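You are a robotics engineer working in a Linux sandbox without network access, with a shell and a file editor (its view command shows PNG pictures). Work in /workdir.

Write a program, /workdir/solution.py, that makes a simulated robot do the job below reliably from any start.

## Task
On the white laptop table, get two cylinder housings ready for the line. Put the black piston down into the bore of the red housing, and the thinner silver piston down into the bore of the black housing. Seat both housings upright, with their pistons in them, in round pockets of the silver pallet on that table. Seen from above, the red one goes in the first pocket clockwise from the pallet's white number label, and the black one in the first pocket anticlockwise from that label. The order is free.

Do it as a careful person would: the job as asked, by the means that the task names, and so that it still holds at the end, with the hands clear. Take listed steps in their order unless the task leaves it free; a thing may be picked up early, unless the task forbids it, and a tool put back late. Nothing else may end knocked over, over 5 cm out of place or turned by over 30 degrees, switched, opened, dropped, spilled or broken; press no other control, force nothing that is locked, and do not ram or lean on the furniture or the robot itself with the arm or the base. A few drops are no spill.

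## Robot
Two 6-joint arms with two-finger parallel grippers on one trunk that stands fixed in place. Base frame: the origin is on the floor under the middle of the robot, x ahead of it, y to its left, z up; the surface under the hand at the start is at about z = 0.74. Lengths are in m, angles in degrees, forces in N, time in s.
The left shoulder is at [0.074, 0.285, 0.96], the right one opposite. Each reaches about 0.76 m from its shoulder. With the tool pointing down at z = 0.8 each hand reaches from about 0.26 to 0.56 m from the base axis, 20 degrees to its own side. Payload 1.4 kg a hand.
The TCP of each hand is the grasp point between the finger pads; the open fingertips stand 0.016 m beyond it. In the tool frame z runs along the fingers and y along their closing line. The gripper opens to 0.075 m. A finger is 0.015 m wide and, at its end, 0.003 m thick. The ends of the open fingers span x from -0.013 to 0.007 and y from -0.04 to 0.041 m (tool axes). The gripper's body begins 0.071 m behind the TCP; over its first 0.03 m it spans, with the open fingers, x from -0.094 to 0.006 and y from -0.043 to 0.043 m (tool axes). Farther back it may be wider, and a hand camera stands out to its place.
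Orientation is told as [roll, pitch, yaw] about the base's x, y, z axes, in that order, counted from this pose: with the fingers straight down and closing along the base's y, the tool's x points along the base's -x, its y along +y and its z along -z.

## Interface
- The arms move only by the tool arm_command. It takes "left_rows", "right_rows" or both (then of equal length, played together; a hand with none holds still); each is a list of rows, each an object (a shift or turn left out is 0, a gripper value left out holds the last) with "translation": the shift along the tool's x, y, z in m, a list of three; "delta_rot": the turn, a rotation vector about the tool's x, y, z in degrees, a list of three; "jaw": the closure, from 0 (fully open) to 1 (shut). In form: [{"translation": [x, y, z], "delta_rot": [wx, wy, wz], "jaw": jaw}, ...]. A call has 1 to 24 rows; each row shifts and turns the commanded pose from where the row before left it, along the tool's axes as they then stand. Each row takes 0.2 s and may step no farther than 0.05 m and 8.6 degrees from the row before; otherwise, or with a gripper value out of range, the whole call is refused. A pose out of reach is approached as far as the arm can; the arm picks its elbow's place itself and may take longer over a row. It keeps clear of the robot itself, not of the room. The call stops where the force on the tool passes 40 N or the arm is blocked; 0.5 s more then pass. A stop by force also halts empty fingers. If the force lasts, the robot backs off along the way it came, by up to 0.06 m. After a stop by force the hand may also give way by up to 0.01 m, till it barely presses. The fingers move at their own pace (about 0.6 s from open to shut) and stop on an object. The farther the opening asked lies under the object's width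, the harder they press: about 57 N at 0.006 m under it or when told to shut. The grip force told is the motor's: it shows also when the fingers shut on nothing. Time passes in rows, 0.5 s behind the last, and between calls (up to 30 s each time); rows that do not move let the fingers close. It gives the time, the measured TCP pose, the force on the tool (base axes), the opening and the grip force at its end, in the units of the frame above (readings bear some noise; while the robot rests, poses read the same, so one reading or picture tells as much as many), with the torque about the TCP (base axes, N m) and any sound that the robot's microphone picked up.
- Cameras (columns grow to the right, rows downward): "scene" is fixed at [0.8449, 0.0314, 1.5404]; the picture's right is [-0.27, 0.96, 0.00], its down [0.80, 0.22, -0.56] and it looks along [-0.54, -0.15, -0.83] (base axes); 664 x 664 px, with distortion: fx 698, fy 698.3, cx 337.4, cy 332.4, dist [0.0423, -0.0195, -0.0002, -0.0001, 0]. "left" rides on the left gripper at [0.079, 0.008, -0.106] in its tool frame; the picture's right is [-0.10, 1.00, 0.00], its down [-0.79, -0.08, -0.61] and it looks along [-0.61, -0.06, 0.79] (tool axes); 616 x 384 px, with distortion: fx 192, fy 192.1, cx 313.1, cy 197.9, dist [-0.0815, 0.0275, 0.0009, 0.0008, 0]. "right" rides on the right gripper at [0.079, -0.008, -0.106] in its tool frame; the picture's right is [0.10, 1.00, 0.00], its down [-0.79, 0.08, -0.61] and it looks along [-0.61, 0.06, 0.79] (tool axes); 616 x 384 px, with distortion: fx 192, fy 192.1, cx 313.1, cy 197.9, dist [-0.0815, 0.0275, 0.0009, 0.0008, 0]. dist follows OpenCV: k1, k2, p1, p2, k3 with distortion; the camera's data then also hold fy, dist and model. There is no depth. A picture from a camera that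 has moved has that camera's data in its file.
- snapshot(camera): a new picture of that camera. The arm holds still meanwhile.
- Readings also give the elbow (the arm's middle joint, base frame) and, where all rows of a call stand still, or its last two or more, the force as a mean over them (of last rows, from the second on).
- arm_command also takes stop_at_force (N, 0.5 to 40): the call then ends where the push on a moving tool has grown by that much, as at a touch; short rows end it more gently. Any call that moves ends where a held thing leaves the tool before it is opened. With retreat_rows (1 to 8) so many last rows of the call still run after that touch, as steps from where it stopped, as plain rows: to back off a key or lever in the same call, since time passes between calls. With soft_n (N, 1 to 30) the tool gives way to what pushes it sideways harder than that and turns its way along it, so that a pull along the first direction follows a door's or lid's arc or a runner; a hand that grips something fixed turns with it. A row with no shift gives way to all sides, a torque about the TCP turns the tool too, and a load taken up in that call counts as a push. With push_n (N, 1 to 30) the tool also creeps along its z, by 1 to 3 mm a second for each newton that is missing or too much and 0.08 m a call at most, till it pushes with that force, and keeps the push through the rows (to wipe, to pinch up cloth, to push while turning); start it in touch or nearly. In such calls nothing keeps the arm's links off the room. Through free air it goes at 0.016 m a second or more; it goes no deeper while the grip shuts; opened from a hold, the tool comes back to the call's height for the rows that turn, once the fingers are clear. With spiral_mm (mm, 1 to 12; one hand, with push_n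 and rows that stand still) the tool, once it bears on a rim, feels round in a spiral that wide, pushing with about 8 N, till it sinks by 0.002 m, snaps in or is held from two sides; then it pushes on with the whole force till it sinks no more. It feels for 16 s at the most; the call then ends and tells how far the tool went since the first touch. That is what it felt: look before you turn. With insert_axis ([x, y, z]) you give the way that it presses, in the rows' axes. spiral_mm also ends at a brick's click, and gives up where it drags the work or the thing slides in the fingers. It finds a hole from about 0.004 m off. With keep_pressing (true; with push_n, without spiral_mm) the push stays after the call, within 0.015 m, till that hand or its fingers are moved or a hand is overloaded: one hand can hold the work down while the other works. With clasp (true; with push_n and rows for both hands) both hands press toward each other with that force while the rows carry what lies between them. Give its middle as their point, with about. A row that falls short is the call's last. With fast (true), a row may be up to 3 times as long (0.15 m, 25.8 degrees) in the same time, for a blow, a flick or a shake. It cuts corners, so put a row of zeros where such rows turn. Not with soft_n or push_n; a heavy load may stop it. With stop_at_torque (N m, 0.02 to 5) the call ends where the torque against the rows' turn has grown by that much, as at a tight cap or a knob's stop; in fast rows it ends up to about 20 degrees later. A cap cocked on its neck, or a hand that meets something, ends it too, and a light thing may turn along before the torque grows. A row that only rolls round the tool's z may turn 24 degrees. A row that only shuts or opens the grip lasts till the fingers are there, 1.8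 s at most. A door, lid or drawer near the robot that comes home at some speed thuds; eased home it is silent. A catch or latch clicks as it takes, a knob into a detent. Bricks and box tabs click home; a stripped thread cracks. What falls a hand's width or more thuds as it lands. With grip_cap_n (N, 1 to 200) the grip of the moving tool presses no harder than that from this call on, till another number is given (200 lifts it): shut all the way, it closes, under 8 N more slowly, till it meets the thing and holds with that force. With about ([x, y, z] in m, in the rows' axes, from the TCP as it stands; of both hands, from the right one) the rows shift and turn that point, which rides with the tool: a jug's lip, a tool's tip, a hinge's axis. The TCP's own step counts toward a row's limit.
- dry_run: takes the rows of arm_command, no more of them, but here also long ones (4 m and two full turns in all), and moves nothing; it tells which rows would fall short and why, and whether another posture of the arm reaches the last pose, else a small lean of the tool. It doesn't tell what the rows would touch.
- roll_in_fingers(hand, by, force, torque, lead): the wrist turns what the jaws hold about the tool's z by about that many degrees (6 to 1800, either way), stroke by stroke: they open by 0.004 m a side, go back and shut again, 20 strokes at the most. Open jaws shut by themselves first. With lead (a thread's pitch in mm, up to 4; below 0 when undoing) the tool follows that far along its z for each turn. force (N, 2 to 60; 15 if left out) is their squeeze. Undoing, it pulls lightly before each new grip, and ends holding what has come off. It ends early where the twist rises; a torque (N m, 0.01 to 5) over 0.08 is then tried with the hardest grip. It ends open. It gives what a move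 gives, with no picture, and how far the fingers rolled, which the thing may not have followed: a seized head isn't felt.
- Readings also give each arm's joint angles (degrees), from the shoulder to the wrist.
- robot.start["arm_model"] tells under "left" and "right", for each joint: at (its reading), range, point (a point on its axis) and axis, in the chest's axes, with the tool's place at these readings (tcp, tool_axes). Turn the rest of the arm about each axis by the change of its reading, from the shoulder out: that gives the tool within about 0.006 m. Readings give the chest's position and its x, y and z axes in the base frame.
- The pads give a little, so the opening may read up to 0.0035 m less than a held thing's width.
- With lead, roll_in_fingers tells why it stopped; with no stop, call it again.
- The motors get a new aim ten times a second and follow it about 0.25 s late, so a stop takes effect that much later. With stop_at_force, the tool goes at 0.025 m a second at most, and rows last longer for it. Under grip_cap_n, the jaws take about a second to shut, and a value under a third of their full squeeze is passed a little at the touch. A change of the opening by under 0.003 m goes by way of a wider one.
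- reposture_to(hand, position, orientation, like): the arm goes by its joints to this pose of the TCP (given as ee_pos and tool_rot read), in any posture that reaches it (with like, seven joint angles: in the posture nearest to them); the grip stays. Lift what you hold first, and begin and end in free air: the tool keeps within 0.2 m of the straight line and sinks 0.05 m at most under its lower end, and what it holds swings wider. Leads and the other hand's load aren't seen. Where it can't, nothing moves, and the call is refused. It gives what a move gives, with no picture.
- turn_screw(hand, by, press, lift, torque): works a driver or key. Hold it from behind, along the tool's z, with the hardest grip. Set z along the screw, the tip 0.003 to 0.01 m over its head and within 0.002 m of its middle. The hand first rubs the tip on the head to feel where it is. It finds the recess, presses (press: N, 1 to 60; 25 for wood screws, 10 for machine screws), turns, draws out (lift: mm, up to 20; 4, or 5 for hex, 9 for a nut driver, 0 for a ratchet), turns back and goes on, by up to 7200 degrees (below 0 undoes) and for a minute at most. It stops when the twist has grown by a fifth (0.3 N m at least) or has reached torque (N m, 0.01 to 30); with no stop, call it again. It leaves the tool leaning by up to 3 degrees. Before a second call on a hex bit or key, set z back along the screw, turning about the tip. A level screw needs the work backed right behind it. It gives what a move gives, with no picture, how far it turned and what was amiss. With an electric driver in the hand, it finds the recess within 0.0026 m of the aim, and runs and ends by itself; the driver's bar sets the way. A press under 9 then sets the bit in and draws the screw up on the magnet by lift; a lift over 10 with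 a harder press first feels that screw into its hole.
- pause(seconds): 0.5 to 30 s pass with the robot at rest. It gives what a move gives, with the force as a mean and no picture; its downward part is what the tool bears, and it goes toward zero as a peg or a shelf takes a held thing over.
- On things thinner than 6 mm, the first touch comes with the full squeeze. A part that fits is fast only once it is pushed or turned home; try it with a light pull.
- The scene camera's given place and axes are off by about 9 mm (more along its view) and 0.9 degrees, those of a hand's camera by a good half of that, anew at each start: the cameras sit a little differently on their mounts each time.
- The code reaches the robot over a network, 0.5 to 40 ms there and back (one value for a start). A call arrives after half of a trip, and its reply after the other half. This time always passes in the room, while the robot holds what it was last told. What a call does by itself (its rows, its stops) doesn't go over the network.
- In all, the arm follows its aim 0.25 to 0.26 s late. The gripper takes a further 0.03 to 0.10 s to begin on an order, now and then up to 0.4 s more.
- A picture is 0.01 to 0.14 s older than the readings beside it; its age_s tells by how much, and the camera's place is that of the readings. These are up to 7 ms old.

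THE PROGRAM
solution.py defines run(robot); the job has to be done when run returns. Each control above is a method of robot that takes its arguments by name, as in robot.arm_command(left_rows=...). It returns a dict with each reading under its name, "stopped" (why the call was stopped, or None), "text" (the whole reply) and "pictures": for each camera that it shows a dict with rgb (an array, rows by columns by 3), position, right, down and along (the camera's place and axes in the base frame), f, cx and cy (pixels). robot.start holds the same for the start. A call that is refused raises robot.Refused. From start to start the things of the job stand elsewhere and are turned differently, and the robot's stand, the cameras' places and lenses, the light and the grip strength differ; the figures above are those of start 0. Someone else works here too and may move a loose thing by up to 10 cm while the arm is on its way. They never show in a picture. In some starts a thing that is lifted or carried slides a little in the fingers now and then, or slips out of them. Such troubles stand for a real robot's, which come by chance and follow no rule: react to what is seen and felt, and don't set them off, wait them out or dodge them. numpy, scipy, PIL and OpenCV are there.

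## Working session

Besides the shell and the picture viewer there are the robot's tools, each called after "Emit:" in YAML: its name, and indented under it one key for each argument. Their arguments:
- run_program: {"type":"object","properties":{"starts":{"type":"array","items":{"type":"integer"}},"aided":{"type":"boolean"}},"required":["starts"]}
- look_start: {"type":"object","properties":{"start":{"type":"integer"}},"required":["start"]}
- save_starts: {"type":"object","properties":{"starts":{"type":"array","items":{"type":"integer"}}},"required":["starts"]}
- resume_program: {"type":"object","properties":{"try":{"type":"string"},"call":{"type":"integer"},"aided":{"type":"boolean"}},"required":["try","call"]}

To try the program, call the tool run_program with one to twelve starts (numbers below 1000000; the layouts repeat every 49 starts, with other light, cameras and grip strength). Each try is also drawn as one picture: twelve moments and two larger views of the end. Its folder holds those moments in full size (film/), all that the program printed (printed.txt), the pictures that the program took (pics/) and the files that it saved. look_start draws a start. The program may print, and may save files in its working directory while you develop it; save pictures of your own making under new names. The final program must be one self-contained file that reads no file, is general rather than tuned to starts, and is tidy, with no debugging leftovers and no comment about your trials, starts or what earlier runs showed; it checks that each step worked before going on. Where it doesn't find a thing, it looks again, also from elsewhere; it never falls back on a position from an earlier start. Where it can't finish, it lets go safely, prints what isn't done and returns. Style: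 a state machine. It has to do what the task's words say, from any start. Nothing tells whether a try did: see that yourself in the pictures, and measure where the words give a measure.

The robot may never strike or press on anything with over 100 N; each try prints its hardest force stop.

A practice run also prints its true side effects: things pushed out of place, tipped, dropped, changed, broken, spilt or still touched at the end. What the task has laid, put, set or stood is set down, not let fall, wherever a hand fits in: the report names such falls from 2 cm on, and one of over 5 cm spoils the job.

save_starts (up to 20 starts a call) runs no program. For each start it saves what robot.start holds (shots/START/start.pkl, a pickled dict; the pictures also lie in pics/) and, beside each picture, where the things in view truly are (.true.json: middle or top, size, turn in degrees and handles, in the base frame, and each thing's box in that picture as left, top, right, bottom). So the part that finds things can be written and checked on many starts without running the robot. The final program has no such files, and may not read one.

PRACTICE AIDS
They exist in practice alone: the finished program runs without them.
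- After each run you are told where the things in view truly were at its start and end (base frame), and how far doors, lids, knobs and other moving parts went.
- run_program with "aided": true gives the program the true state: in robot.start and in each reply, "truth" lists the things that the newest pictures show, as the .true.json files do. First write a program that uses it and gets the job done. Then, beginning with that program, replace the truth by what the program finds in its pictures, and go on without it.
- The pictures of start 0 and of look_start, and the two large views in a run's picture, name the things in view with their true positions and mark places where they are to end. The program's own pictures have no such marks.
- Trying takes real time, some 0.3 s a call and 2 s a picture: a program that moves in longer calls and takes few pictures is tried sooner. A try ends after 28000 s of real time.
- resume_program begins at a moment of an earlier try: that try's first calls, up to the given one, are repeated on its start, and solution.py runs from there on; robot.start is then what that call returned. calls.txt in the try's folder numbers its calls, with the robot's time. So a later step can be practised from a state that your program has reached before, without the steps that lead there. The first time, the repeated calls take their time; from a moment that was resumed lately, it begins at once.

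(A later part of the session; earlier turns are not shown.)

View /workdir/runs/046_start289/film.png

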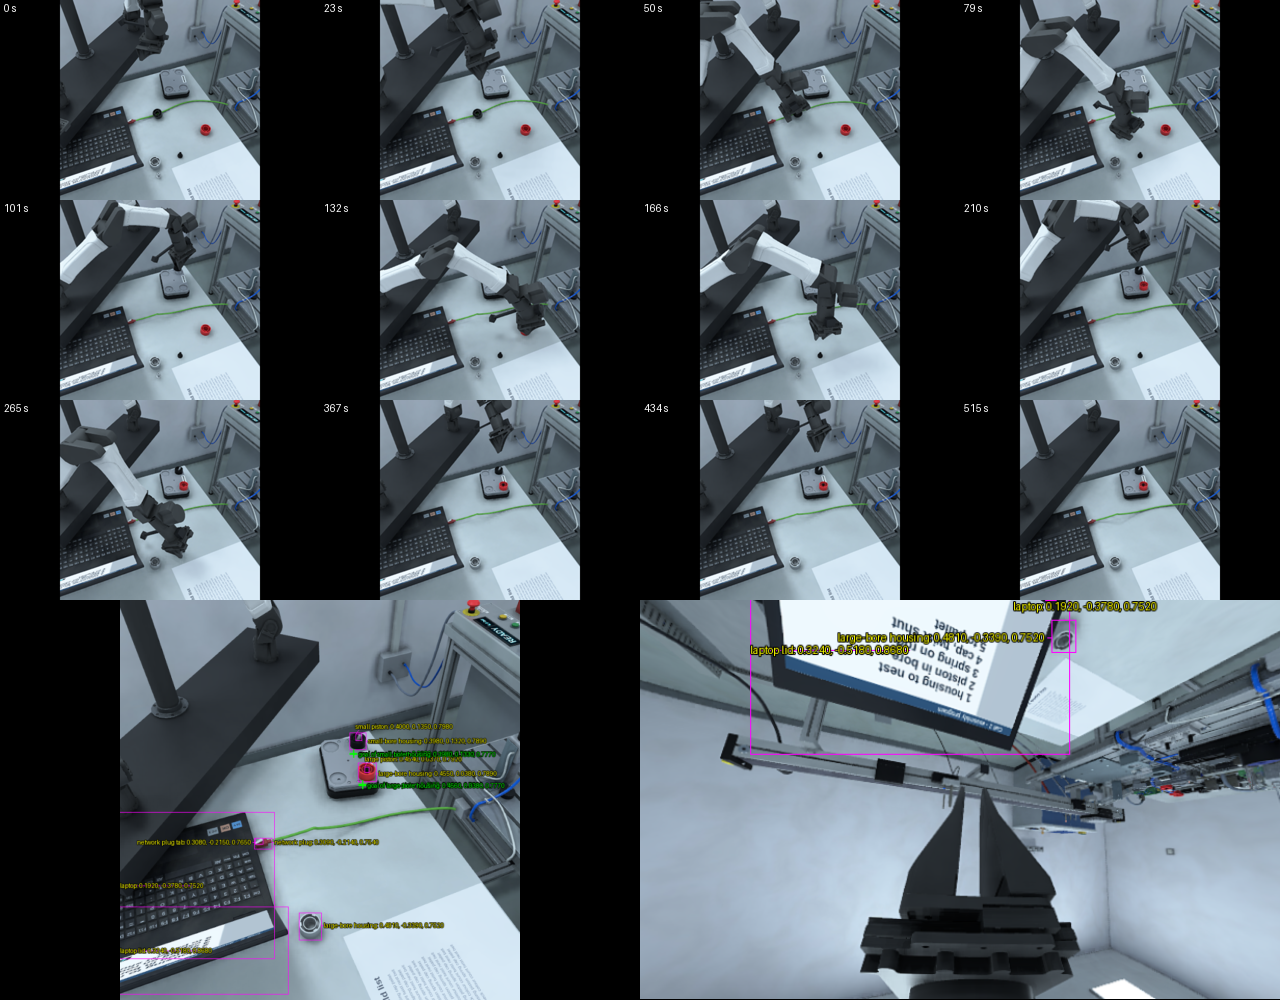

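```bash
cd /workdir/dev; cat src/70_job.py | sed -n 300,600p
```

```text
            if self.lid_goal is None and self.arm.calibrated:
                return self.tip_lid
            self.world.false_finds[self.part].clear()
        pose = self.world.parts.get(self.part)
        view, centre, half, least = self.next_outlook(self.part, None if pose is None else self.part.middle(pose))
        return self.choose if discover(view, self.world, self.part, centre, half, least) else self.search

    def missed(self):
        """Note that the part is not where it was thought to be, and draw back to search for it."""
        self.world.false_finds[self.part].append(self.part.middle(self.world.parts[self.part]))
        self.withdraw()
        return self.search

    def failed(self):
        """Note that the grasp has failed and draw back to examine the part; if it keeps failing, to search anew."""
        failures = self.world.failed_grips[self.part]
        failures.append(self.grasp.axes)
        self.withdraw()
        return self.examine if len(failures) % 4 else self.missed()

    def examine(self):
        """Look at a part that is hard to take, and at what stands round it; at a lying one, along its axis."""
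        part, pose = self.part, self.world.parts[self.part]
        middle, lying = part.middle(pose), abs(pose[2, 2]) < 0.7
        along = (bearing(pose[:3, 2]) - bearing(middle - self.arm.base) + 90 * DEG) % np.pi - 90 * DEG
        lean = min(28 + 7 * self.visits["examine", part], 50) if lying else 10
        self.go_to_see(middle, 0.18, lean * DEG, side=lying * along)
        view = self.arm.look()
        if not self.observer.part(view, part, SEEK[FAR], anew=True):
            return self.missed()
        self.observer.neighbours(view, part)
        self.observer.laptop(view)
        self.examined[part] = self.arm
        return self.choose

    def approach(self):
        """Bring the open fingers round the part, looking at it again from each stop."""
        arm, part, parts = self.arm, self.part, self.world.parts
        planned = parts[part]
        arm.set_opening(OPENING[part.kind])
        self.go(arm.posture(self.grasp.tool(part, planned, FAR)))
        for stop, half in SEEK.items():
            if stop != FAR:
                self.way_out = [self.grasp.tool(part, parts[part], earlier) for earlier in reversed(range(stop))]
                arm.move(self.grasp.tool(part, parts[part], stop))
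            view = arm.look()
            seen = self.observer.part(view, part, half, stop == FAR, PLACE if self.well_known else HEIGHT)
            if seen is False and stop == FAR and not self.well_known:
                return self.missed()
            trusted = self.well_known and self.visits["examine", part] >= 3
            if not (seen or trusted or (seen is None and stop != FAR)):
                return self.failed()
            if stop == FAR:
                self.observer.neighbours(view, part)
                if not self.planner.still_suits(self.grasp, part, planned):
                    self.examined.pop(part, None)
                    return self.choose
                arm.home_in(self.grasp.tool(part, parts[part], FAR), (4 if self.well_known else 8) * MM)
        arm.home_in(self.grasp.tool(part, parts[part]), 2.5 * MM)
        return self.grip

    def grip(self):
        """Close the fingers; their opening tells whether they have the part."""
        arm, part = self.arm, self.part
        self.examined.pop(part, None)
        self.world.handled.add(part)
        arm.set_opening(0)
        if not self.has_part():
            arm.set_opening(OPENING[part.kind])
            return self.failed()
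        self.hold = squared_up(part, inverse(arm.tool) @ self.world.parts.pop(part))
        self.outlooks[part], self.tried_at = 0, None
        return self.lift

    def lift(self):
        self.withdraw()
        self.hold = self.observer.hold(self.arm.look(), self.part, self.hold)
        return self.carry

    def carry(self):
        """Take the part to just over its place, if it can be slid in as it is held."""
        if not self.has_part():
            return self.recover
        self.step = self.planner.onward(self.part, self.hold, self.detour)
        if not isinstance(self.step, Slide):
            return self.put_aside
        self.go(self.arm.posture(self.slide_tool(SLIDES[self.part.kind][0] + HOVER)))
        return self.align

    def align(self):
        """Come down to the start of the slide, looking at the held part and at its hole in the same pictures."""
        arm, part, first = self.arm, self.part, SLIDES[self.part.kind][0]
        for step in (first + HOVER, first):
            before = self.slide_tool(step)
            arm.home_in(before, 4 * MM)
            if not self.has_part():
                return self.recover
            view = arm.look()
            self.hold = self.observer.hold(view, part, self.hold)
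            if not self.observer.pallet(view, self.held):
                return self.leave(self.find_pallet)
            if self.tried_at is not None and length(self.world.pallet[:3, 3] - self.tried_at) > 6 * MM:
                return self.leave(self.put_aside)       # held as it is, the part pushes the pallet along
            if part.kind == "piston" and not self.observer.housing(view, self.world.housing_for[part], self.held):
                self.world.placed.discard(self.world.housing_for[part])
                return self.leave(self.put_aside)
            change = twist_between(before, self.slide_tool(step))
            if length(change[:3]) > 10 * MM or length(change[3:]) > 7 * DEG:
                return self.leave(self.carry)
        arm.home_in(self.slide_tool(first), 3 * MM)
        arm.nudge(self.hold[:3, 3], self.planner.entry(part), heading(self.step.plane + 90 * DEG))
        return self.land

    def land(self):
        """Lower the tilted part till it bears on the near rim of its hole."""
        least, most, highest = LANDED[self.part.kind]
        for deeper in (0, 3 * MM, 6 * MM):
            ahead, above = self.press([SLIDES[self.part.kind][1] - [0, deeper, 0]], 0.1)
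            if above < highest:
                return self.slide if least < ahead < most or above < highest - 3.5 * MM else self.leave(self.align)
        return self.leave(self.align)

    def slide(self):
        """Slide the part into its hole and set it straight; a piston must then have sunk into the bore."""
        part = self.part
        *_, middle, far_wall, home = SLIDES[part.kind]
        inside = IN_BORE + np.clip(self.progress[1], -3 * MM, 0)
        for farther in np.outer([0, 4 * MM, 8 * MM], X):
            ahead, above = self.press([far_wall + farther] if farther.any() else [middle, far_wall], 0.06)
            if above < inside or ahead > AT_FAR_WALL[np.sign(self.step.tilt)]:
                break
        _, at_home = self.press([home + farther], 0.2)
        sunk = min(above, at_home) < inside and at_home < inside + 1.5 * MM
        if not self.has_part():
            return self.recover
        if part.kind == "piston" and not sunk:
            self.tried_at = self.world.pallet[:3, 3]
            return self.leave(self.align if self.visits["slide", part] % 3 else self.put_aside)
        return self.release

    def release(self):
        """Let go of the part in its hole and lift the hand off it."""
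        arm, opening = self.arm, RELEASE[self.part.kind]
        arm.set_opening(opening)
        self.note_placed()
        for _ in range(3):
            if self.part.kind == "piston" and arm.width < opening - 0.3 * MM:
                arm.set_opening(arm.width - MM)     # the fingertips are in the bore and would lift the housing
                arm.rise(6 * MM)
                arm.set_opening(opening)
        arm.rise(35 * MM)
        return self.inspect

    def inspect(self):
        """Look at the part's pocket: the housing must be down in it, and the piston down in the housing."""
        world, part = self.world, self.part
        housing = world.housing_for.get(part, part)
        seating, piston_down = 0, part == housing
        for lean, side in INSPECTIONS:
            self.go_to_see(carry(world.seat(housing), 0.5 * housing.height * Z), 0.15, lean * DEG, side=side * DEG)
            view = self.arm.look()
            if not self.observer.pallet(view):
                return self.find_pallet
            score, elsewhere = self.observer.seating(view, housing)
            seating += score
            facing = right_way_up(view, housing, world.seat(housing))
            if part == housing and score > 0 and facing is not None and facing[2, 2] < 0:
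                seating, elsewhere = -1, facing
            if seating > 0.25 and self.observer.housing(view, housing):
                piston_down = piston_down or self.observer.piston_seated(view, part)
                if piston_down:
                    self.confirmed |= {part, housing}
                    return self.choose
            if seating < -0.7:
                break
        astray = part if seating > 0.25 else housing
        print(f"the {astray} is not seated")
        world.placed.discard(astray)
        if astray != part:
            world.parts.pop(part, None)
        if astray == housing and elsewhere is not None:
            world.parts[housing] = elsewhere
            return self.choose
        self.part = astray
        return self.search

    def put_aside(self):
        """Set the held part down on the table, where it can be gripped anew."""
        arm, part = self.arm, self.part
        down = self.planner.set_down(part, self.hold)
        if down is None:
            raise Interrupted("no room on the table")
        tool = down.pose @ inverse(self.hold)
        self.go(arm.posture(shifted(tool, 40 * MM * Z)))
        arm.move(shifted(tool, 20 * MM * Z))
        arm.move(shifted(tool, -5 * MM * Z), 0.12, in_air=False)
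        axis = Z if tilt_of(down.pose) < 45 * DEG else down.pose[:3, 2]
        arm.set_opening(OPENING[part.kind])
        self.note_loose(part.resting(part.middle(down.pose), axis, TABLE_Z))
        arm.rise(35 * MM)
        return self.choose

    def tip_lid(self):
        """For a part that the laptop's lid shields or may hide: have the lid tipped forward, if it can be put back."""
        self.change_to_nearer(self.world.screen_at(0.12))
        angle = self.world.laptop.angle
        both_ways = self.planner.stroke(angle, LID_TIPPED) and self.planner.stroke(LID_TIPPED, angle)
        self.lid_goal = LID_TIPPED if both_ways else angle
        self.outlooks[self.part] = 0
        self.world.failed_grips.clear()
        self.examined.clear()
        return self.choose

    def sight_lid(self):
        """Look at the laptop's screen, to learn whether the lid stands as is wished."""
        self.change_to_nearer(self.world.screen_at(0.12))
        for along, lean in ((0.12, 50), (0.06, 40), (0.18, 45)):
            self.go_to_see(self.world.screen_at(along), 0.26, lean * DEG)
            if self.observer.lid(self.arm.look()):
                self.lid_home = self.lid_home or self.world.laptop.angle
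                return self.swing_lid if self.lid_to_swing else self.choose
        return self.choose

    def swing_lid(self):
        """Put the open fingers astride the top of the laptop's lid and swing it, as far as the arm's readings say."""
        arm, cell, start, goal = self.arm, self.world.cell, self.world.laptop.angle, self.lid_goal
        stroke, way = self.planner.stroke(start, goal), np.sign(goal - start)
        if stroke is None:
            return self.choose
        aim = start - way * LID_PLAY
        arm.set_opening(FULL_OPEN)
        self.go(arm.posture(stroke.tool(cell, aim, STAND_OFFS[FAR])))
        try:
            arm.move(stroke.tool(cell, aim))
            for _ in range(4):
                missing = goal - stroke.angle(cell, arm.tool)
                if way * missing < DEG:
                    break
                aims = np.linspace(aim, aim + missing, int(abs(missing) / (3 * DEG)) + 2)
                arm.travel([arm.posture(stroke.tool(cell, aim)) for aim in aims[1:]], 0.2, in_air=False)
                aim = aims[-1]
        finally:
            reached = start + way * max(way * (stroke.angle(cell, arm.tool) - start), 0)
            self.world.laptop = Laptop(reached)
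            self.way_out = [stroke.tool(cell, reached - way * LID_PLAY, clear) for clear in (0, STAND_OFFS[FAR])]
        self.withdraw()
        return self.sight_lid

    def recover(self):
        """After a move that ended early: see whether the part is still held, draw back and keep farther off things."""
        arm, part = self.arm, self.part
        if self.world.cell is None:
            return self.survey
        with contextlib.suppress(Interrupted):
            arm.anchor()
        if self.hold is not None and not self.has_part():
            print(f"the {part} has slipped out")
            place = part.middle(arm.tool @ self.hold)
            if length((place - self.world.seat(part)[:3, 3])[:2]) < 20 * MM:
                self.note_placed()
            else:
                self.note_loose(part.resting(place, Z, self.world.floor_at(place) or TABLE_Z))
            self.back_off()
            return self.inspect if part in self.world.placed else self.search
        if self.hold is None and self.way_out and part in JOB:
            arm.set_opening(max(OPENING[part.kind], arm.width))
        self.margin = min(self.margin + 5 * MM, 35 * MM)
        self.back_off()
        return self.choose if self.hold is None else self.carry

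    def give_up(self):
        """Leave the part, on the table if it is in the hand, and go on with the others."""
        if self.world.pallet is None or self.part in self.given_up | {None}:
            return None
        self.given_up.add(self.part)
        self.visits.clear()
        return self.choose if self.hold is None else self.put_aside

    def finish(self):
        """Let go of what is still held, draw the arm back and say what is not done."""
        for action in [self.put_aside] * (self.hold is not None) + [self.park] * (self.world.cell is not None):
            try:
                action()
            except TROUBLES as reason:
                print(f"{action.__name__}: {reason}")
        for part in JOB:
            if part not in self.world.placed:
                print(f"Not done: the {part} is not in its place.")
        if self.lid_home and abs(self.world.laptop.angle - self.lid_home) > LID_TOLERANCE:
            print("Not done: the laptop's lid is not back as it was.")
        if self.world.placed.issuperset(JOB):
            print("Done: both housings are in their pockets, each with its piston.")


def parked(arm):
    return PARKED * [np.sign(arm.shoulder[1]), 1, 1, 1, 1, 1]


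def run(robot):
    Job(robot).run()
```

```bash
cd /workdir/dev; cat src/65_watch.py; sed -n 60,173p src/50_find.py
```

```text
# ---------------------------------------------------------------- keeping track

PALLET_SUPPORT = 0.45
PALLET_NOISE = [0.5 * MM] * 3 + [0.15 * DEG] * 3
PART_NOISE = [1 * MM] * 6
LAPTOP_NOISE = [5 * MM] * 2 + [1 * MM] * 4
ARM_ERROR = 12 * MM                             # the most by which a thing seems to move from one posture to another
HEIGHT, PLACE, HEIGHT_AND_TILT, WHOLE_POSE = [2], [0, 1, 2], [2, 3, 4], [0, 1, 2, 3, 4, 5]
SURE, LIKELY, POSSIBLE = 0.82, 0.68, 0.55       # merits of a part's fit


def discover(view, world, part, centre, half, least):
    """Look for a part within `half` of a place, on all that it might rest on; whether it has the least merit."""
    solids = world.obstacles([part])
    taken = [(other.middle(pose), other.radius + 4 * MM) for other, pose in world.parts.items()
             if other not in world.placed | {part}]
    taken += [(place, 15 * MM) for place in world.false_finds[part] if least < SURE]

    def possible(place, floor):
        return (world.floor_at(place) == floor and view.scale(place) * part.radius > 4.8
                and all(length((place - middle)[:2]) > size for middle, size in taken)
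                and screened(solids, view.eye, np.r_[place[:2], floor + part.height], 0) == 0)

    found, housing = None, world.housing_for.get(part)
    for floor in FLOORS:
        if floor != TABLE_Z and part not in world.handled:
            least = max(least, SURE)
        if floor != HOUSING_TOP_Z:
            fit = search_part(view, part, centre, half, floor, functools.partial(possible, floor=floor))
        elif housing in world.placed:
            fit = fit_resting(view, part.perched, [world.seat(housing)[:3, 3]], 16 * MM, floor - 2 * MM)
        else:
            continue
        if fit and fit.merit > least and possible(part.middle(fit.pose), floor):
            found, least = come_to_rest(part, fit.pose, fit.covariance, floor), fit.merit + 0.05
        if found is not None and least > 0.95:
            break
    if found is not None:
        world.parts[part] = found
        world.ends_told.discard(part)
    return found is not None


def come_to_rest(part, pose, covariance, floor):
    """A fitted pose brought onto its floor, mostly along the line of sight, where the fit is least sure."""
    pose = shifted(pose, covariance[:3, 2] / (covariance[2, 2] + PART_NOISE[2] ** 2) * (floor - part.lowest(pose)))
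    upright = abs(pose[2, 2]) > np.cos(8 * DEG)
    return part.resting(part.middle(pose), np.sign(pose[2, 2]) * Z if upright else pose[:3, 2], floor)


class Observer:
    """Brings the world and an arm's offsets up to date from that arm's pictures."""

    def __init__(self, arm, world):
        self.arm, self.world = arm, world

    def pallet(self, view, held=()):
        """Whether the pallet shows within a finger's width of where it was."""
        clear = view.without([*self.world.on_pallet().items(), *held])
        shifts = grid(span(15 * MM, MM), span(15 * MM, MM), span(5 * MM, 5 * MM))
        turned = self.world.pallet @ frame(rotation=turns(Z, span(3 * DEG, 3 * DEG)))
        guesses = [best_shift(clear, Pallet, guess, shifts)[0] for guess in turned]
        fit = max((fit_outline(clear, Pallet, guess, [5 * MM] * 3 + [1.5 * DEG] * 3, reach=3) for guess in guesses),
                  key=lambda fit: fit.evidence)
        if fit.support < 0.9 * PALLET_SUPPORT or fit.evidence < 20:
            return False
        level = levelled(fit.pose, Pallet.top_z)
        self.world.move_pallet(self.arm.correct(view, fit, level, HEIGHT_AND_TILT, PALLET_NOISE))
        return True

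    def laptop(self, view):
        """Place the laptop anew, if enough of its corner shows."""
        clear = view.without(self.world.parts.items())
        steps = span(18 * MM, 1.5 * MM)
        guess, _ = best_shift(clear, self.world.laptop, self.world.cell, grid(steps, steps, [0]))
        fit = fit_outline(clear, self.world.laptop, guess, [5 * MM, 5 * MM, 1.5 * MM, 0.5 * DEG, 0.5 * DEG, DEG])
        if fit.support > 0.55 and fit.evidence > 40:
            self.world.cell = levelled(fit.pose, TABLE_Z)

    def lid(self, view):
        """Whether the laptop's screen shows; if so, the laptop is placed anew, with the angle of its lid."""
        world, steps, angles = self.world, span(18 * MM, 3 * MM), np.arange(55, 136, 5) * DEG
        shifts = grid(steps, steps, span(6 * MM, 6 * MM))
        starts = sorted((best_shift(view, Screen, lid, shifts) for lid in world.cell @ Laptop(angles).lid),
                        key=lambda start: -start[1])
        fit = max((fit_outline(view, Screen, guess, [5 * MM] * 3 + [1.5 * DEG] * 3) for guess, _ in starts[:3]),
                  key=lambda fit: fit.evidence)
        if fit.support < 0.6 or fit.seen < 0.3:
            return False
        lid = self.arm.correct(view, fit, world.cell @ world.laptop.lid, PLACE, LAPTOP_NOISE)
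        world.cell = levelled(lid, TABLE_Z)
        world.laptop = Laptop(angle_between(lid[:3, 1], world.cell[:3, 1]))
        return True

    def in_front_hidden(self, view, place):
        """A copy of the view without the parts that are nearer than a place."""
        distance = length(place - view.eye) - 3 * MM
        return view.without((part, pose) for part, pose in self.world.parts.items()
                            if length(part.middle(pose) - view.eye) < distance)

    def part(self, view, part, half, anew=False, known=HEIGHT):
        """Whether a loose part shows within `half` of where it was, or None if that place is out of sight.

        `anew` also asks how it lies. In the `known` directions, a small difference is put down to the arm.
        """
        world = self.world
        on_pallet = part in world.on_pallet()
        if on_pallet:
            self.pallet(view)
        before = world.parts[part]
        middle = part.middle(before)
        floor = world.floor_at(middle) or TABLE_Z
        may_be_sunk = on_pallet and part.kind == "housing" and before[2, 2] > 0.7
        shape = part.sunk if may_be_sunk else part.perched if floor == HOUSING_TOP_Z else part
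        clear = shape.undisturbed(self.in_front_hidden(view, middle), middle)
        fit = fit_part(clear, shape, [before], half, 2 * DEG if tilt_of(before) < DEG else 6 * DEG)
        if anew and not may_be_sunk:
            fit = max(fit, fit_resting(clear, shape, [middle], half, floor), key=lambda fit: fit.merit)
        _, pixels, _ = in_picture(clear, shape.outline(carry(inverse(before), view.eye)), before)
        in_sight = clear.shows(pixels).mean() - screened(world.obstacles(), view.eye, middle, 8 * MM) > 0.6
        jump = length((part.middle(come_to_rest(part, fit.pose, fit.covariance, floor)) - middle)[:2])
        if fit.merit < (POSSIBLE if in_sight and (may_be_sunk or jump < half + 2 * MM) else SURE):
            return False if in_sight else None
        pose = fit.pose
        if fit.merit > LIKELY and not on_pallet:
            known = known if length(part.middle(pose) - middle) < ARM_ERROR else HEIGHT
            pose = self.arm.correct(view, fit, part.resting(middle, pose[:3, 2], floor), known, PART_NOISE)
        if not may_be_sunk:
            pose = come_to_rest(part, pose, fit.covariance, floor)
        world.parts[part] = self.ends(view, part, pose) if anew and part.kind == "housing" else pose
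        return True

    def ends(self, view, part, pose):
        """A housing's new pose with the open end where the picture shows it, or else where it was."""
        told, kept = right_way_up(view, part, pose), pose[:3, 2] @ self.world.parts[part][:3, 2]
        if told is not None:
            self.world.ends_told.add(part)
            return told
        if abs(kept) < 0.8:
            self.world.ends_told.discard(part)
        return pose if kept > -0.2 else end_for_end(part, pose)

    def neighbours(self, view, part):
        """Place anew the loose parts near a part, which the fingers must miss."""
        world, place = self.world, self.world.parts[part][:3, 3]
        for other, pose in list(world.parts.items()):
            if other != part and other not in world.on_pallet() and length(pose[:3, 3] - place) < 0.12:
                fit = fit_part(view, other, [pose], 16 * MM, 2 * DEG if tilt_of(pose) < DEG else 6 * DEG)
                if fit.merit > LIKELY:
                    world.parts[other] = come_to_rest(other, fit.pose, fit.covariance, other.lowest(pose))

    def hold(self, view, part, hold):
        """The hold as the picture shows it; the part may have sunk or turned between the pads."""
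        tool, shape = self.arm.tool, part.aloft
        gripped = frame(carry(hold, part.grip_point))
        closing = tool[:3, 1]
        across = unit(np.cross(closing, part.middle(tool @ hold) - view.eye))
        shifts = grid(np.arange(-4, 21) * MM, span(2 * MM, MM)) @ [closing * closing[2] - Z, across]
        turned = tool @ gripped @ frame(rotation=turns(Y, span(35 * DEG, 7 * DEG))) @ inverse(gripped) @ hold
        starts = sorted((best_shift(view, shape, guess, shifts) for guess in turned), key=lambda start: -start[1])
        guesses = [tool @ hold] + [pose for pose, _ in starts[:3]]
        axes = np.c_[across, closing, np.cross(across, closing)]
        spread = np.array([1.5 * MM, 0.5 * MM, 0.6 * MM, 0.5 * DEG, 2 * DEG, 0.5 * DEG])
        kept, *slid = (fit_outline(view, shape, guess, spread, axes, 3) for guess in guesses)
        best = max(kept, *slid, key=lambda fit: 1.2 * fit.evidence + 3 if fit is kept else fit.evidence)
        if best.support < 0.3:
            return hold
        seen = inverse(tool) @ best.pose
        return hold_with(seen[:3, 3], lean_of(seen[:3, 2]))

    def housing(self, view, part, held=()):
        """Whether a housing may be in its pocket; where it shows well, it is placed anew."""
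        clear, seat = view.without(held), self.world.seat(part)
        fit = fit_outline(clear, part.sunk, seat, [0.8 * MM] * 2 + [0.2 * MM] + [0.3 * DEG] * 3, reach=2.5)
        if fit.support > 0.3:
            self.world.parts[part] = fit.pose
        return fit.support > 0.3 or fit.seen < 0.3 or likeness(clear, part.sunk, seat) > 0.5

    def seating(self, view, part):
        """How much better a housing fits down in its pocket than otherwise, from -1 to 1, and the best other pose."""
        seat, shape = self.world.seat(part), part.sunk
        on_rim = [part.resting(seat[:3, 3] - MM * way, unit(Z + 0.115 * way), seat[2, 3])
                  for way in heading(np.arange(6) * 60 * DEG)]
        spread = [0.4 * MM] * 2 + [0.2 * MM] + [0.3 * DEG] * 3
        down, *rivals = (fit_outline(view, shape, pose, spread, reach=2) for pose in [seat, *on_rim])
        loose = fit_part(view, shape, [shifted(seat, Pallet.pocket_depth * Z), *on_rim], 12 * MM, 4 * DEG)
        off_seat = length(loose.pose[:3, 3] - seat[:3, 3]) > 3.5 * MM or tilt_of(loose.pose) > 4 * DEG
        if off_seat and loose.merit > POSSIBLE:
            rivals.append(loose)
        rival = max(rivals, key=lambda fit: fit.evidence)
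        if max(down.support, rival.support) < 0.35:
            return (0.0 if likeness(view, shape, seat) > 0.65 else -0.5), None
        return (down.evidence - rival.evidence) / max(down.evidence, rival.evidence), rival.pose

    def piston_seated(self, view, part):
        """Whether a piston's rod is as low in the bore as it can be, with nothing of its colour on the housing."""
        seat, housing = self.world.seat(part), self.world.housing_for[part]
        shifts = grid(span(MM, 0.5 * MM), span(MM, 0.5 * MM), np.arange(-3, 26) * MM)
        pose, score = best_shift(view, RodEnd(part), seat, shifts)
        radii = np.mean([radius for radius, _ in housing.rings]), housing.radius - 3.5 * MM
        face = np.vstack([ring(radius, housing.height - BORE_FLOOR, 36, 0)[:, :3] for radius in radii])
        face = face[~part.covers(face, carry(inverse(seat), view.eye))]
        pixels = view.project(np.vstack([carry(seat, face), carry(pose, ring(3 * MM, part.height, 12, 0)[:, :3])]))
        face, end = np.split(np.log(sample(view.rgb @ RodEnd.channel, pixels) + 10) * (1 if part.shiny else -1), [-12])
        contrast = end.mean() - np.median(face)
        strays = np.mean(face - np.median(face) > 0.6 * contrast)
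        return score > 8.5 and pose[2, 3] - seat[2, 3] < 5 * MM and contrast > 0.55 and strays < 0.13
    green = cv2.GaussianBlur((level @ np.float32([-0.5, 1, -0.5]) - 0.15).clip(0, 0.3), (0, 0), 1)
    detail = np.tanh(3 * (level @ GREY - cv2.GaussianBlur(level @ GREY, (0, 0), 4)))
    middle = int(round(half / step))
    lead, laptop = np.zeros((2, 2 * middle + 1, 2 * middle + 1), np.float32)
    drawn = [np.int32(np.round((points - Cell.work_middle[:2]) / step + middle)) for points in (Cell.lead, Cell.laptop)]
    cv2.polylines(lead, drawn[:1], False, 30.0, 2)
    cv2.fillConvexPoly(laptop, drawn[1], -1.0)
    pattern = np.dstack([lead, laptop - cv2.GaussianBlur(laptop, (0, 0), 4)])
    guess = match_pattern(np.dstack([green, detail]) * shown[..., None], places, pattern, 2)
    guesses = [levelled(guess @ frame(rotation=turn(yaw * Z)) @ frame(-Cell.work_middle), TABLE_Z)
               for yaw in span(3 * DEG, DEG)]
    shifts = grid(span(0.024, 2 * MM), span(0.024, 2 * MM), span(0.012, 0.012))
    starts = [best_shift(view, Cell, guess, shifts)[0] for guess in guesses]
    spread = [0.008] * 3 + [0.7 * DEG] * 3
    fits = [fit_outline(view, Cell, start, spread, reach=reach) for start in starts for reach in (3, 7)]
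    return max(fits, key=lambda fit: fit.support)


def striking_places(view, part, centre, half, floor):
    """Places where something of the part's colour and size stands out from its surroundings, best first."""
    step, around = 2 * MM, part.radius + 16 * MM
    image = cv2.GaussianBlur(view.rgb, (0, 0), 0.6)
    level, shown, places = level_picture(view, image, centre, half + around, step, floor + 10 * MM)
    background = cv2.medianBlur(level.astype(np.uint8), 2 * int(around / step) + 5)
    change = np.log((level + 15) / (background + np.float32(15))) * shown[..., None]
    red, green, dark = change[..., 0] - change[..., 1], change[..., 1] - change[..., 2], -change.max(-1)
    if part.shiny:
        other = np.uint8((red > 0.2) | (green > 0.15) | (dark > 1.0) | ~shown)
        other = cv2.morphologyEx(other, cv2.MORPH_OPEN, np.ones((2, 2), np.uint8))
        other = cv2.dilate(other, np.ones((5, 5), np.uint8))
        signal = 5 * np.abs(change @ GREY).clip(0, 0.2) * (1 - other)
    else:
        signal = (red if part.colour == "red" else dark).clip(0, 1)
    score = cv2.GaussianBlur(signal, (0, 0), 0.5 * part.radius / step)
    peaks = (score == cv2.dilate(score, np.ones((9, 9), np.uint8))) & (score > 0.1) & shown
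    return places[peaks][np.argsort(-score[peaks])]


def painted(view, part, pose):
    """The pixels in and around a part's outline, and the shade that the part would give each."""
    faces = [(shade, view.project(carry(pose, corners)).clip(-20, view.size + 20))
             for shade, corners in part.faces(carry(inverse(pose), view.eye))]
    corners, margin = np.vstack([corners for _, corners in faces]), np.clip(3 * MM * view.scale(pose[:3, 3]), 2.5, 12)
    low = np.floor(corners.min(0) - margin - 1)
    columns, rows = np.ceil(corners.max(0) + margin + 1 - low).astype(int).tolist()
    canvas = np.zeros((4 * rows, 4 * columns, 2), np.float32)
    for shade, corners in faces:
        cv2.fillConvexPoly(canvas, cv2.convexHull(np.int32(4 * (corners - low) + 2)), (shade, 1))
    canvas = cv2.resize(canvas, (columns, rows), interpolation=cv2.INTER_AREA)
    shades, covered = cv2.split(cv2.GaussianBlur(canvas, (0, 0), 0.7))
    pixels = low + np.dstack(np.meshgrid(np.arange(columns), np.arange(rows)))
    used = (cv2.distanceTransform(np.uint8(covered < 0.5), cv2.DIST_L2, 3) <= margin) & view.shows(pixels, 1)
    return pixels[used], shades[used]


def likeness(view, part, pose):
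    """How well the picture's brightness and redness agree with those of the part at this pose, up to 1."""
    pixels, shades = painted(view, part, pose)
    if len(pixels) < 20:
        return 0.0
    seen = np.log(sample(view.rgb, pixels) + 10) @ np.c_[GREY, X - Y]
    expected = np.outer(shades, (1, -1.1) if part.colour == "red" else (1, 0))
    trend = np.c_[np.ones(len(pixels)), (pixels - pixels.mean(0)) * part.shiny]
    seen, expected = (values - trend @ np.linalg.lstsq(trend, values, rcond=None)[0] for values in (seen, expected))
    return 2 * np.sum(seen * expected) / max(np.sum(seen ** 2 + expected ** 2), 1e-9)


def fit_part(view, part, guesses, half, tilt=2 * DEG, rise=4 * MM):
    """The best fit of a part within `half` of any of these poses."""
    starts = []
    for guess in guesses:
        steps = span(half, max(half / 16, 1 / view.scale(guess[:3, 3])))
        starts.append(best_shift(view, part, guess, grid(steps, steps, [0])))
    by_edges = [pose for pose, _ in sorted(starts, key=lambda start: -start[1])]
    by_shades = sorted(by_edges[6:], key=lambda pose: -likeness(view, part, pose))
    spread = [5 * MM, 5 * MM, rise, tilt, tilt, tilt]
    fits = [fit_outline(view, part, pose, spread, reach=2.5) for pose in by_edges[:6] + by_shades[:3]]
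    for fit in fits:
        fit.merit = min(1, fit.seen / 0.6) * (likeness(view, part, fit.pose) + fit.support) / part.clarity
    return max(fits, key=lambda fit: fit.merit)


def fit_resting(view, part, places, half, floor):
    """The part near any of these places: upright, unless it fits clearly better lying or leaning."""
    axes = part.resting_axes()
    upright = fit_part(view, part, [part.resting(place, axes[0], floor) for place in places], half)
    places = [part.middle(upright.pose), *places[:3]]
    poses = [part.resting(place, axis, floor) for place in places for axis in axes[1:]]
    other = fit_part(view, part, poses, min(half, 12 * MM), 8 * DEG)
    other.merit -= 0.06 if part.colour in ("red", "black") else 0.15
    return max(upright, other, key=lambda fit: fit.merit)


def end_for_end(part, pose):
    return pose @ frame(part.height * Z, turn(np.pi * X))


def right_way_up(view, part, pose):
    """A housing's pose or the same turned end for end, as the end that shows tells; None if neither end shows."""
    facing, averted = sorted((pose, end_for_end(part, pose)),
                             key=lambda end: angle_between(end[:3, 2], view.eye - part.middle(end)))
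    face = np.vstack([ring(size * MM, part.height, 2 * size, 0)[:, :3] for size in range(2, 17, 2)])
    pixels = view.project(carry(facing, face))
    slant = angle_between(facing[:3, 2], view.eye - carry(facing, part.height * Z))
    if view.shows(pixels).mean() < 0.7 or slant > 68 * DEG:
        return None
    relief = np.std(np.log(sample(view.smoothed(tuple(part.channel)), pixels)[view.shows(pixels)] + 10))
    return facing if relief > 0.13 else averted


def search_part(view, part, centre, half, floor, possible):
    """The best fit of a part on a floor within `half` of a place, among places that `possible` allows, or None."""
    places = list(itertools.islice(filter(possible, striking_places(view, part, centre, half, floor)), 40))
    return fit_resting(part.undisturbed(view, centre), part, places, 16 * MM, floor) if places else None
```

```bash
cd /workdir/dev; cat src/30_shapes.py | sed -n 1,215p
```

```text
# ---------------------------------------------------------------- the things and their outlines

class Shape:
    """Something with an outline, and how its edges show."""
    channel = GREY              # the mix of colours in which they show best
    faint = 6.0                 # a step in brightness that is only half believed
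    bleed = 0.0                 # pixels by which they seem to lie toward their bright side


@dataclass(frozen=True)
class Turned(Shape):
    """A turned part: cylinders (radius, foot, top) stacked on its z axis, and rings on its top face."""
    colour: str
    kind: str
    cylinders: tuple
    rings: tuple                # (radius, sign)
    shades: tuple               # of its sides, its ends and what lies in each ring, against the surroundings
    foot_sign: int = 1          # of the edges under its cylinders
    tilts: tuple = (22,)        # in degrees, at which it may lean on something

    def __str__(self):
        return f"{self.colour} {self.kind}"

    @property
    def shiny(self):
        return self.colour == "silver"

    @property
    def channel(self):
        return Y.astype(np.float32) if self.colour == "red" else GREY

    @property
    def faint(self):
        return 3.0 if self.shiny else 6.0

    @property
    def clarity(self):
        """What its edges and shades usually score where it truly is."""
        return {"bright": 1.1, "silver": 1.3 if self.kind == "piston" else 1.1}.get(self.colour, 1.55)

    @property
    def bleed(self):
        return 0.35 if self.colour == "red" else 0.0

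    @property
    def sunk(self):
        """A housing as it shows when a pocket may hide its foot."""
        (radius, _, top), *others = self.cylinders
        return self if others else replace(self, cylinders=((radius, Pallet.pocket_depth + MM, top),))

    @property
    def aloft(self):
        """The part as it shows in the hand, where a shiny one has no shadow at its foot."""
        return replace(self, foot_sign=0) if self.shiny else self

    @property
    def perched(self):
        """A piston as it shows on top of its housing: it may lean far, and a shiny one is bright against the black."""
        shape = replace(self, tilts=(15, 35, 55, 75))
        return replace(shape, colour="bright", rings=(), shades=(1.0, 1.0)) if self.shiny else shape

    def undisturbed(self, view, place):
        """The view in which to seek it near a place: the faint silver piston is outshone by any dark thing."""
        return view.without_dark(10 * MM * view.scale(place)) if self == SILVER_PISTON else view

    @property
    def radius(self):
        return self.cylinders[0][0]

    @property
    def height(self):
        return self.cylinders[-1][2]

    @property
    def grip_point(self):
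        return (self.height - (10 * MM if self.kind == "housing" else 3 * MM)) * Z

    @property
    def grip_width(self):
        return 2 * self.cylinders[-1][0]

    @property
    def lying_tilt(self):
        (radius, _, disc_top), (top_radius, _, top) = self.cylinders[0], self.cylinders[-1]
        return 90 * DEG + np.arctan2(radius - top_radius, top - disc_top)

    def middle(self, pose):
        return carry(pose, 0.5 * self.height * Z)

    def lowest(self, pose):
        """Height of its lowest point."""
        rise = pose[2, 2]
        spread = np.sqrt(max(1 - rise ** 2, 0))
        return pose[2, 3] + min(z * rise - radius * spread for radius, *ends in self.cylinders for z in ends)

    def resting(self, place, axis, floor):
        """Its pose with the middle over a place, the axis as given and the lowest point on a floor."""
        pose = frame(np.array([*place[:2], 0]) - 0.5 * self.height * axis, upright_to(axis))
        return shifted(pose, (floor - self.lowest(pose)) * Z)

    def resting_axes(self):
        """The ways it can come to rest: upright, on its side, or leaning on something."""
        tilts = [(0, 1), (self.lying_tilt, 16)] + [(tilt * DEG, 8 if tilt < 30 else 14) for tilt in self.tilts]
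        return [np.sin(tilt) * heading(2 * np.pi * k / count) + np.cos(tilt) * Z
                for tilt, count in tilts for k in range(count)]

    def outline(self, eye):
        edges, distance = [], max(length(eye[:2]), 1e-6)
        for radius, foot, top in self.cylinders:
            for z, beyond in ((foot, eye[2] < foot), (top, eye[2] > top)):
                circle = ring(radius, z, int(12 + 1500 * radius), self.foot_sign if z == foot else 1)
                crease = beyond & (circle[:, 6:8] @ eye[:2] > radius)
                if self.shiny and z == top:
                    circle[:, 9] = np.where(crease, -1, 0)
                elif z == foot > 0 and not self.shiny:
                    continue
                edges.append(circle if self.shiny else circle[~crease])
            if distance > radius and top - foot > 5 * MM:
                for side in (-1, 1):
                    out = heading(np.arctan2(eye[1], eye[0]) + side * np.arccos(radius / distance))
                    count = int(600 * (top - foot) * distance / length(eye)) + 1
                    edges.append(line(radius * out + foot * Z, radius * out + top * Z, count, out, int(not self.shiny)))
        edges += [ring(radius, self.height, int(8 + 1500 * radius), sign) for radius, sign in self.rings]
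        edges = np.vstack(edges)
        edges[:, 9] *= -1 if self.colour == "bright" else 1
        return edges[~self.covers(edges[:, :3], eye)]

    def faces(self, eye):
        """The shade and the corners of each face that shows, the farthest first."""
        side, end, *inside = self.shades
        faces = []
        for radius, foot, top in sorted(self.cylinders, reverse=bool(eye[2] > self.cylinders[0][2])):
            faces.append((side, circles(radius, foot, top)))
            if not foot < eye[2] < top:
                faces.append((end, circles(radius, np.clip(eye[2], foot, top))))
        if eye[2] > self.height:
            faces += [(shade, circles(radius, self.height)) for (radius, _), shade in zip(self.rings, inside)][::-1]
        return faces

    def covers(self, points, eye):
        """Whether the part stands between each point and the eye."""
        rays, covered = eye - points, np.zeros(len(points), bool)
        rise = np.where(np.abs(rays[:, 2]) < 1e-9, 1e-9, rays[:, 2])
        closest = -np.sum(points[:, :2] * rays[:, :2], 1) / np.maximum(length(rays[:, :2]) ** 2, 1e-12)
        for radius, foot, top in self.cylinders:
            ends = np.sort((np.array([[foot + 1e-5], [top - 1e-5]]) - points[:, 2]) / rise, 0).clip(0, 1)
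            nearest = points + np.clip(closest, *ends)[:, None] * rays
            covered |= (ends[1] > ends[0]) & (length(nearest[:, :2]) < radius - 0.05 * MM)
        return covered

    def hide(self, view, pose):
        """Mark in a view what the part covers."""
        for radius, *ends in self.cylinders:
            view.hide(carry(pose, circles(radius + MM, *ends)))


HOUSING_BODY = ((19.9 * MM, 0, 25 * MM),)
BORE_FLOOR = 3 * MM
ROD = (4 * MM, 3 * MM, 24 * MM)
RED_HOUSING = Turned("red", "housing", HOUSING_BODY, ((10.4 * MM, 1), (12.7 * MM, -1)), (-1.0, -1.2, -1.5, -1.2))
BLACK_HOUSING = Turned("black", "housing", HOUSING_BODY, ((8.5 * MM, 1), (11.7 * MM, -1)), (-1.3, -1.9, -2.4, -1.3))
SPARE_HOUSING = Turned("silver", "housing", HOUSING_BODY, ((10.4 * MM, 1), (12.7 * MM, -1)), (-0.2, -0.3, -0.8, 0))
BLACK_PISTON = Turned("black", "piston", ((10 * MM, 0, 3 * MM), ROD), (), (-1.6, -1.6))
SILVER_PISTON = Turned("silver", "piston", ((8 * MM, 0, 3 * MM), ROD), ((2.2 * MM, 1),), (-0.3, 0.03, -0.7))
PARTS = (RED_HOUSING, BLACK_HOUSING, SPARE_HOUSING, BLACK_PISTON, SILVER_PISTON)


@dataclass
class RodEnd(Shape):
    """What shows of a piston that is down in its bore."""
    piston: Turned
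    channel, faint = np.float32([0.7, 0.2, 0.1]), 4.0

    def outline(self, eye):
        radius, _, top = ROD
        sign = -1 if self.piston.shiny else 1
        end = ring(radius, top, 20, sign)
        sides = [line(radius * out + top * Z, radius * out + (top - 6 * MM) * Z, 3, out, sign)
                 for out in heading(bearing(eye) + np.array([-90, 90]) * DEG)]
        return np.vstack([end[end[:, 6:9] @ eye < 0], *sides])


class Cell(Shape):
    """The fixed furniture, in a frame on the table under the end of the laptop's hinge.

    x runs along the hinge away from the laptop, y toward the front of the keyboard.
    """
    faint = 5.0
    table = np.array([[-570, -404], [410, -370], [385, 435], [-595, 401]]) * MM
    paper = np.array([[111, -298], [407, -288], [400, -77], [104, -87]]) * MM
    laptop = np.array([[-370, -12], [0, -12], [0, 250], [-370, 250]]) * MM
    laptop_height, table_thickness = 24 * MM, 28 * MM
    lead = np.array([[35, 162], [100, 167], [190, 182], [250, 187], [310, 181], [370, 159], [430, 118]]) * MM
    work_middle = np.array([180, 130, 0]) * MM

    @classmethod
    def outline(cls, eye):
        laptop = polygon(cls.laptop, 5 * MM, 1)
        laptop = laptop[laptop[:, 1] > cls.laptop[0, 1] + MM]
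        laptop[:, 2] = cls.laptop_height * (np.sum((eye - laptop[:, :3]) * laptop[:, 6:9], 1) < 0)
        table = polygon(cls.table, 8 * MM, -1)
        table = table[table[:, 0] > -0.1]
        underside = table[np.sum((eye - table[:, :3]) * table[:, 6:9], 1) > 0.1]
        underside[:, 2], underside[:, 9] = -cls.table_thickness, 0
        return np.vstack([laptop, table, underside, polygon(cls.paper, 5 * MM, -1)])


class Screen(Shape):
    """The white part of the laptop's screen, in the frame of the lid: y runs up the lid, z out of its back."""
    faint = 10.0
    edges = placed_outline(frame(-3 * MM * Z),
                           polygon(np.array([[-355, 20], [-15, 20], [-15, 208], [-355, 208]]) * MM, 5 * MM, -1))

    @classmethod
    def outline(cls, eye):
```

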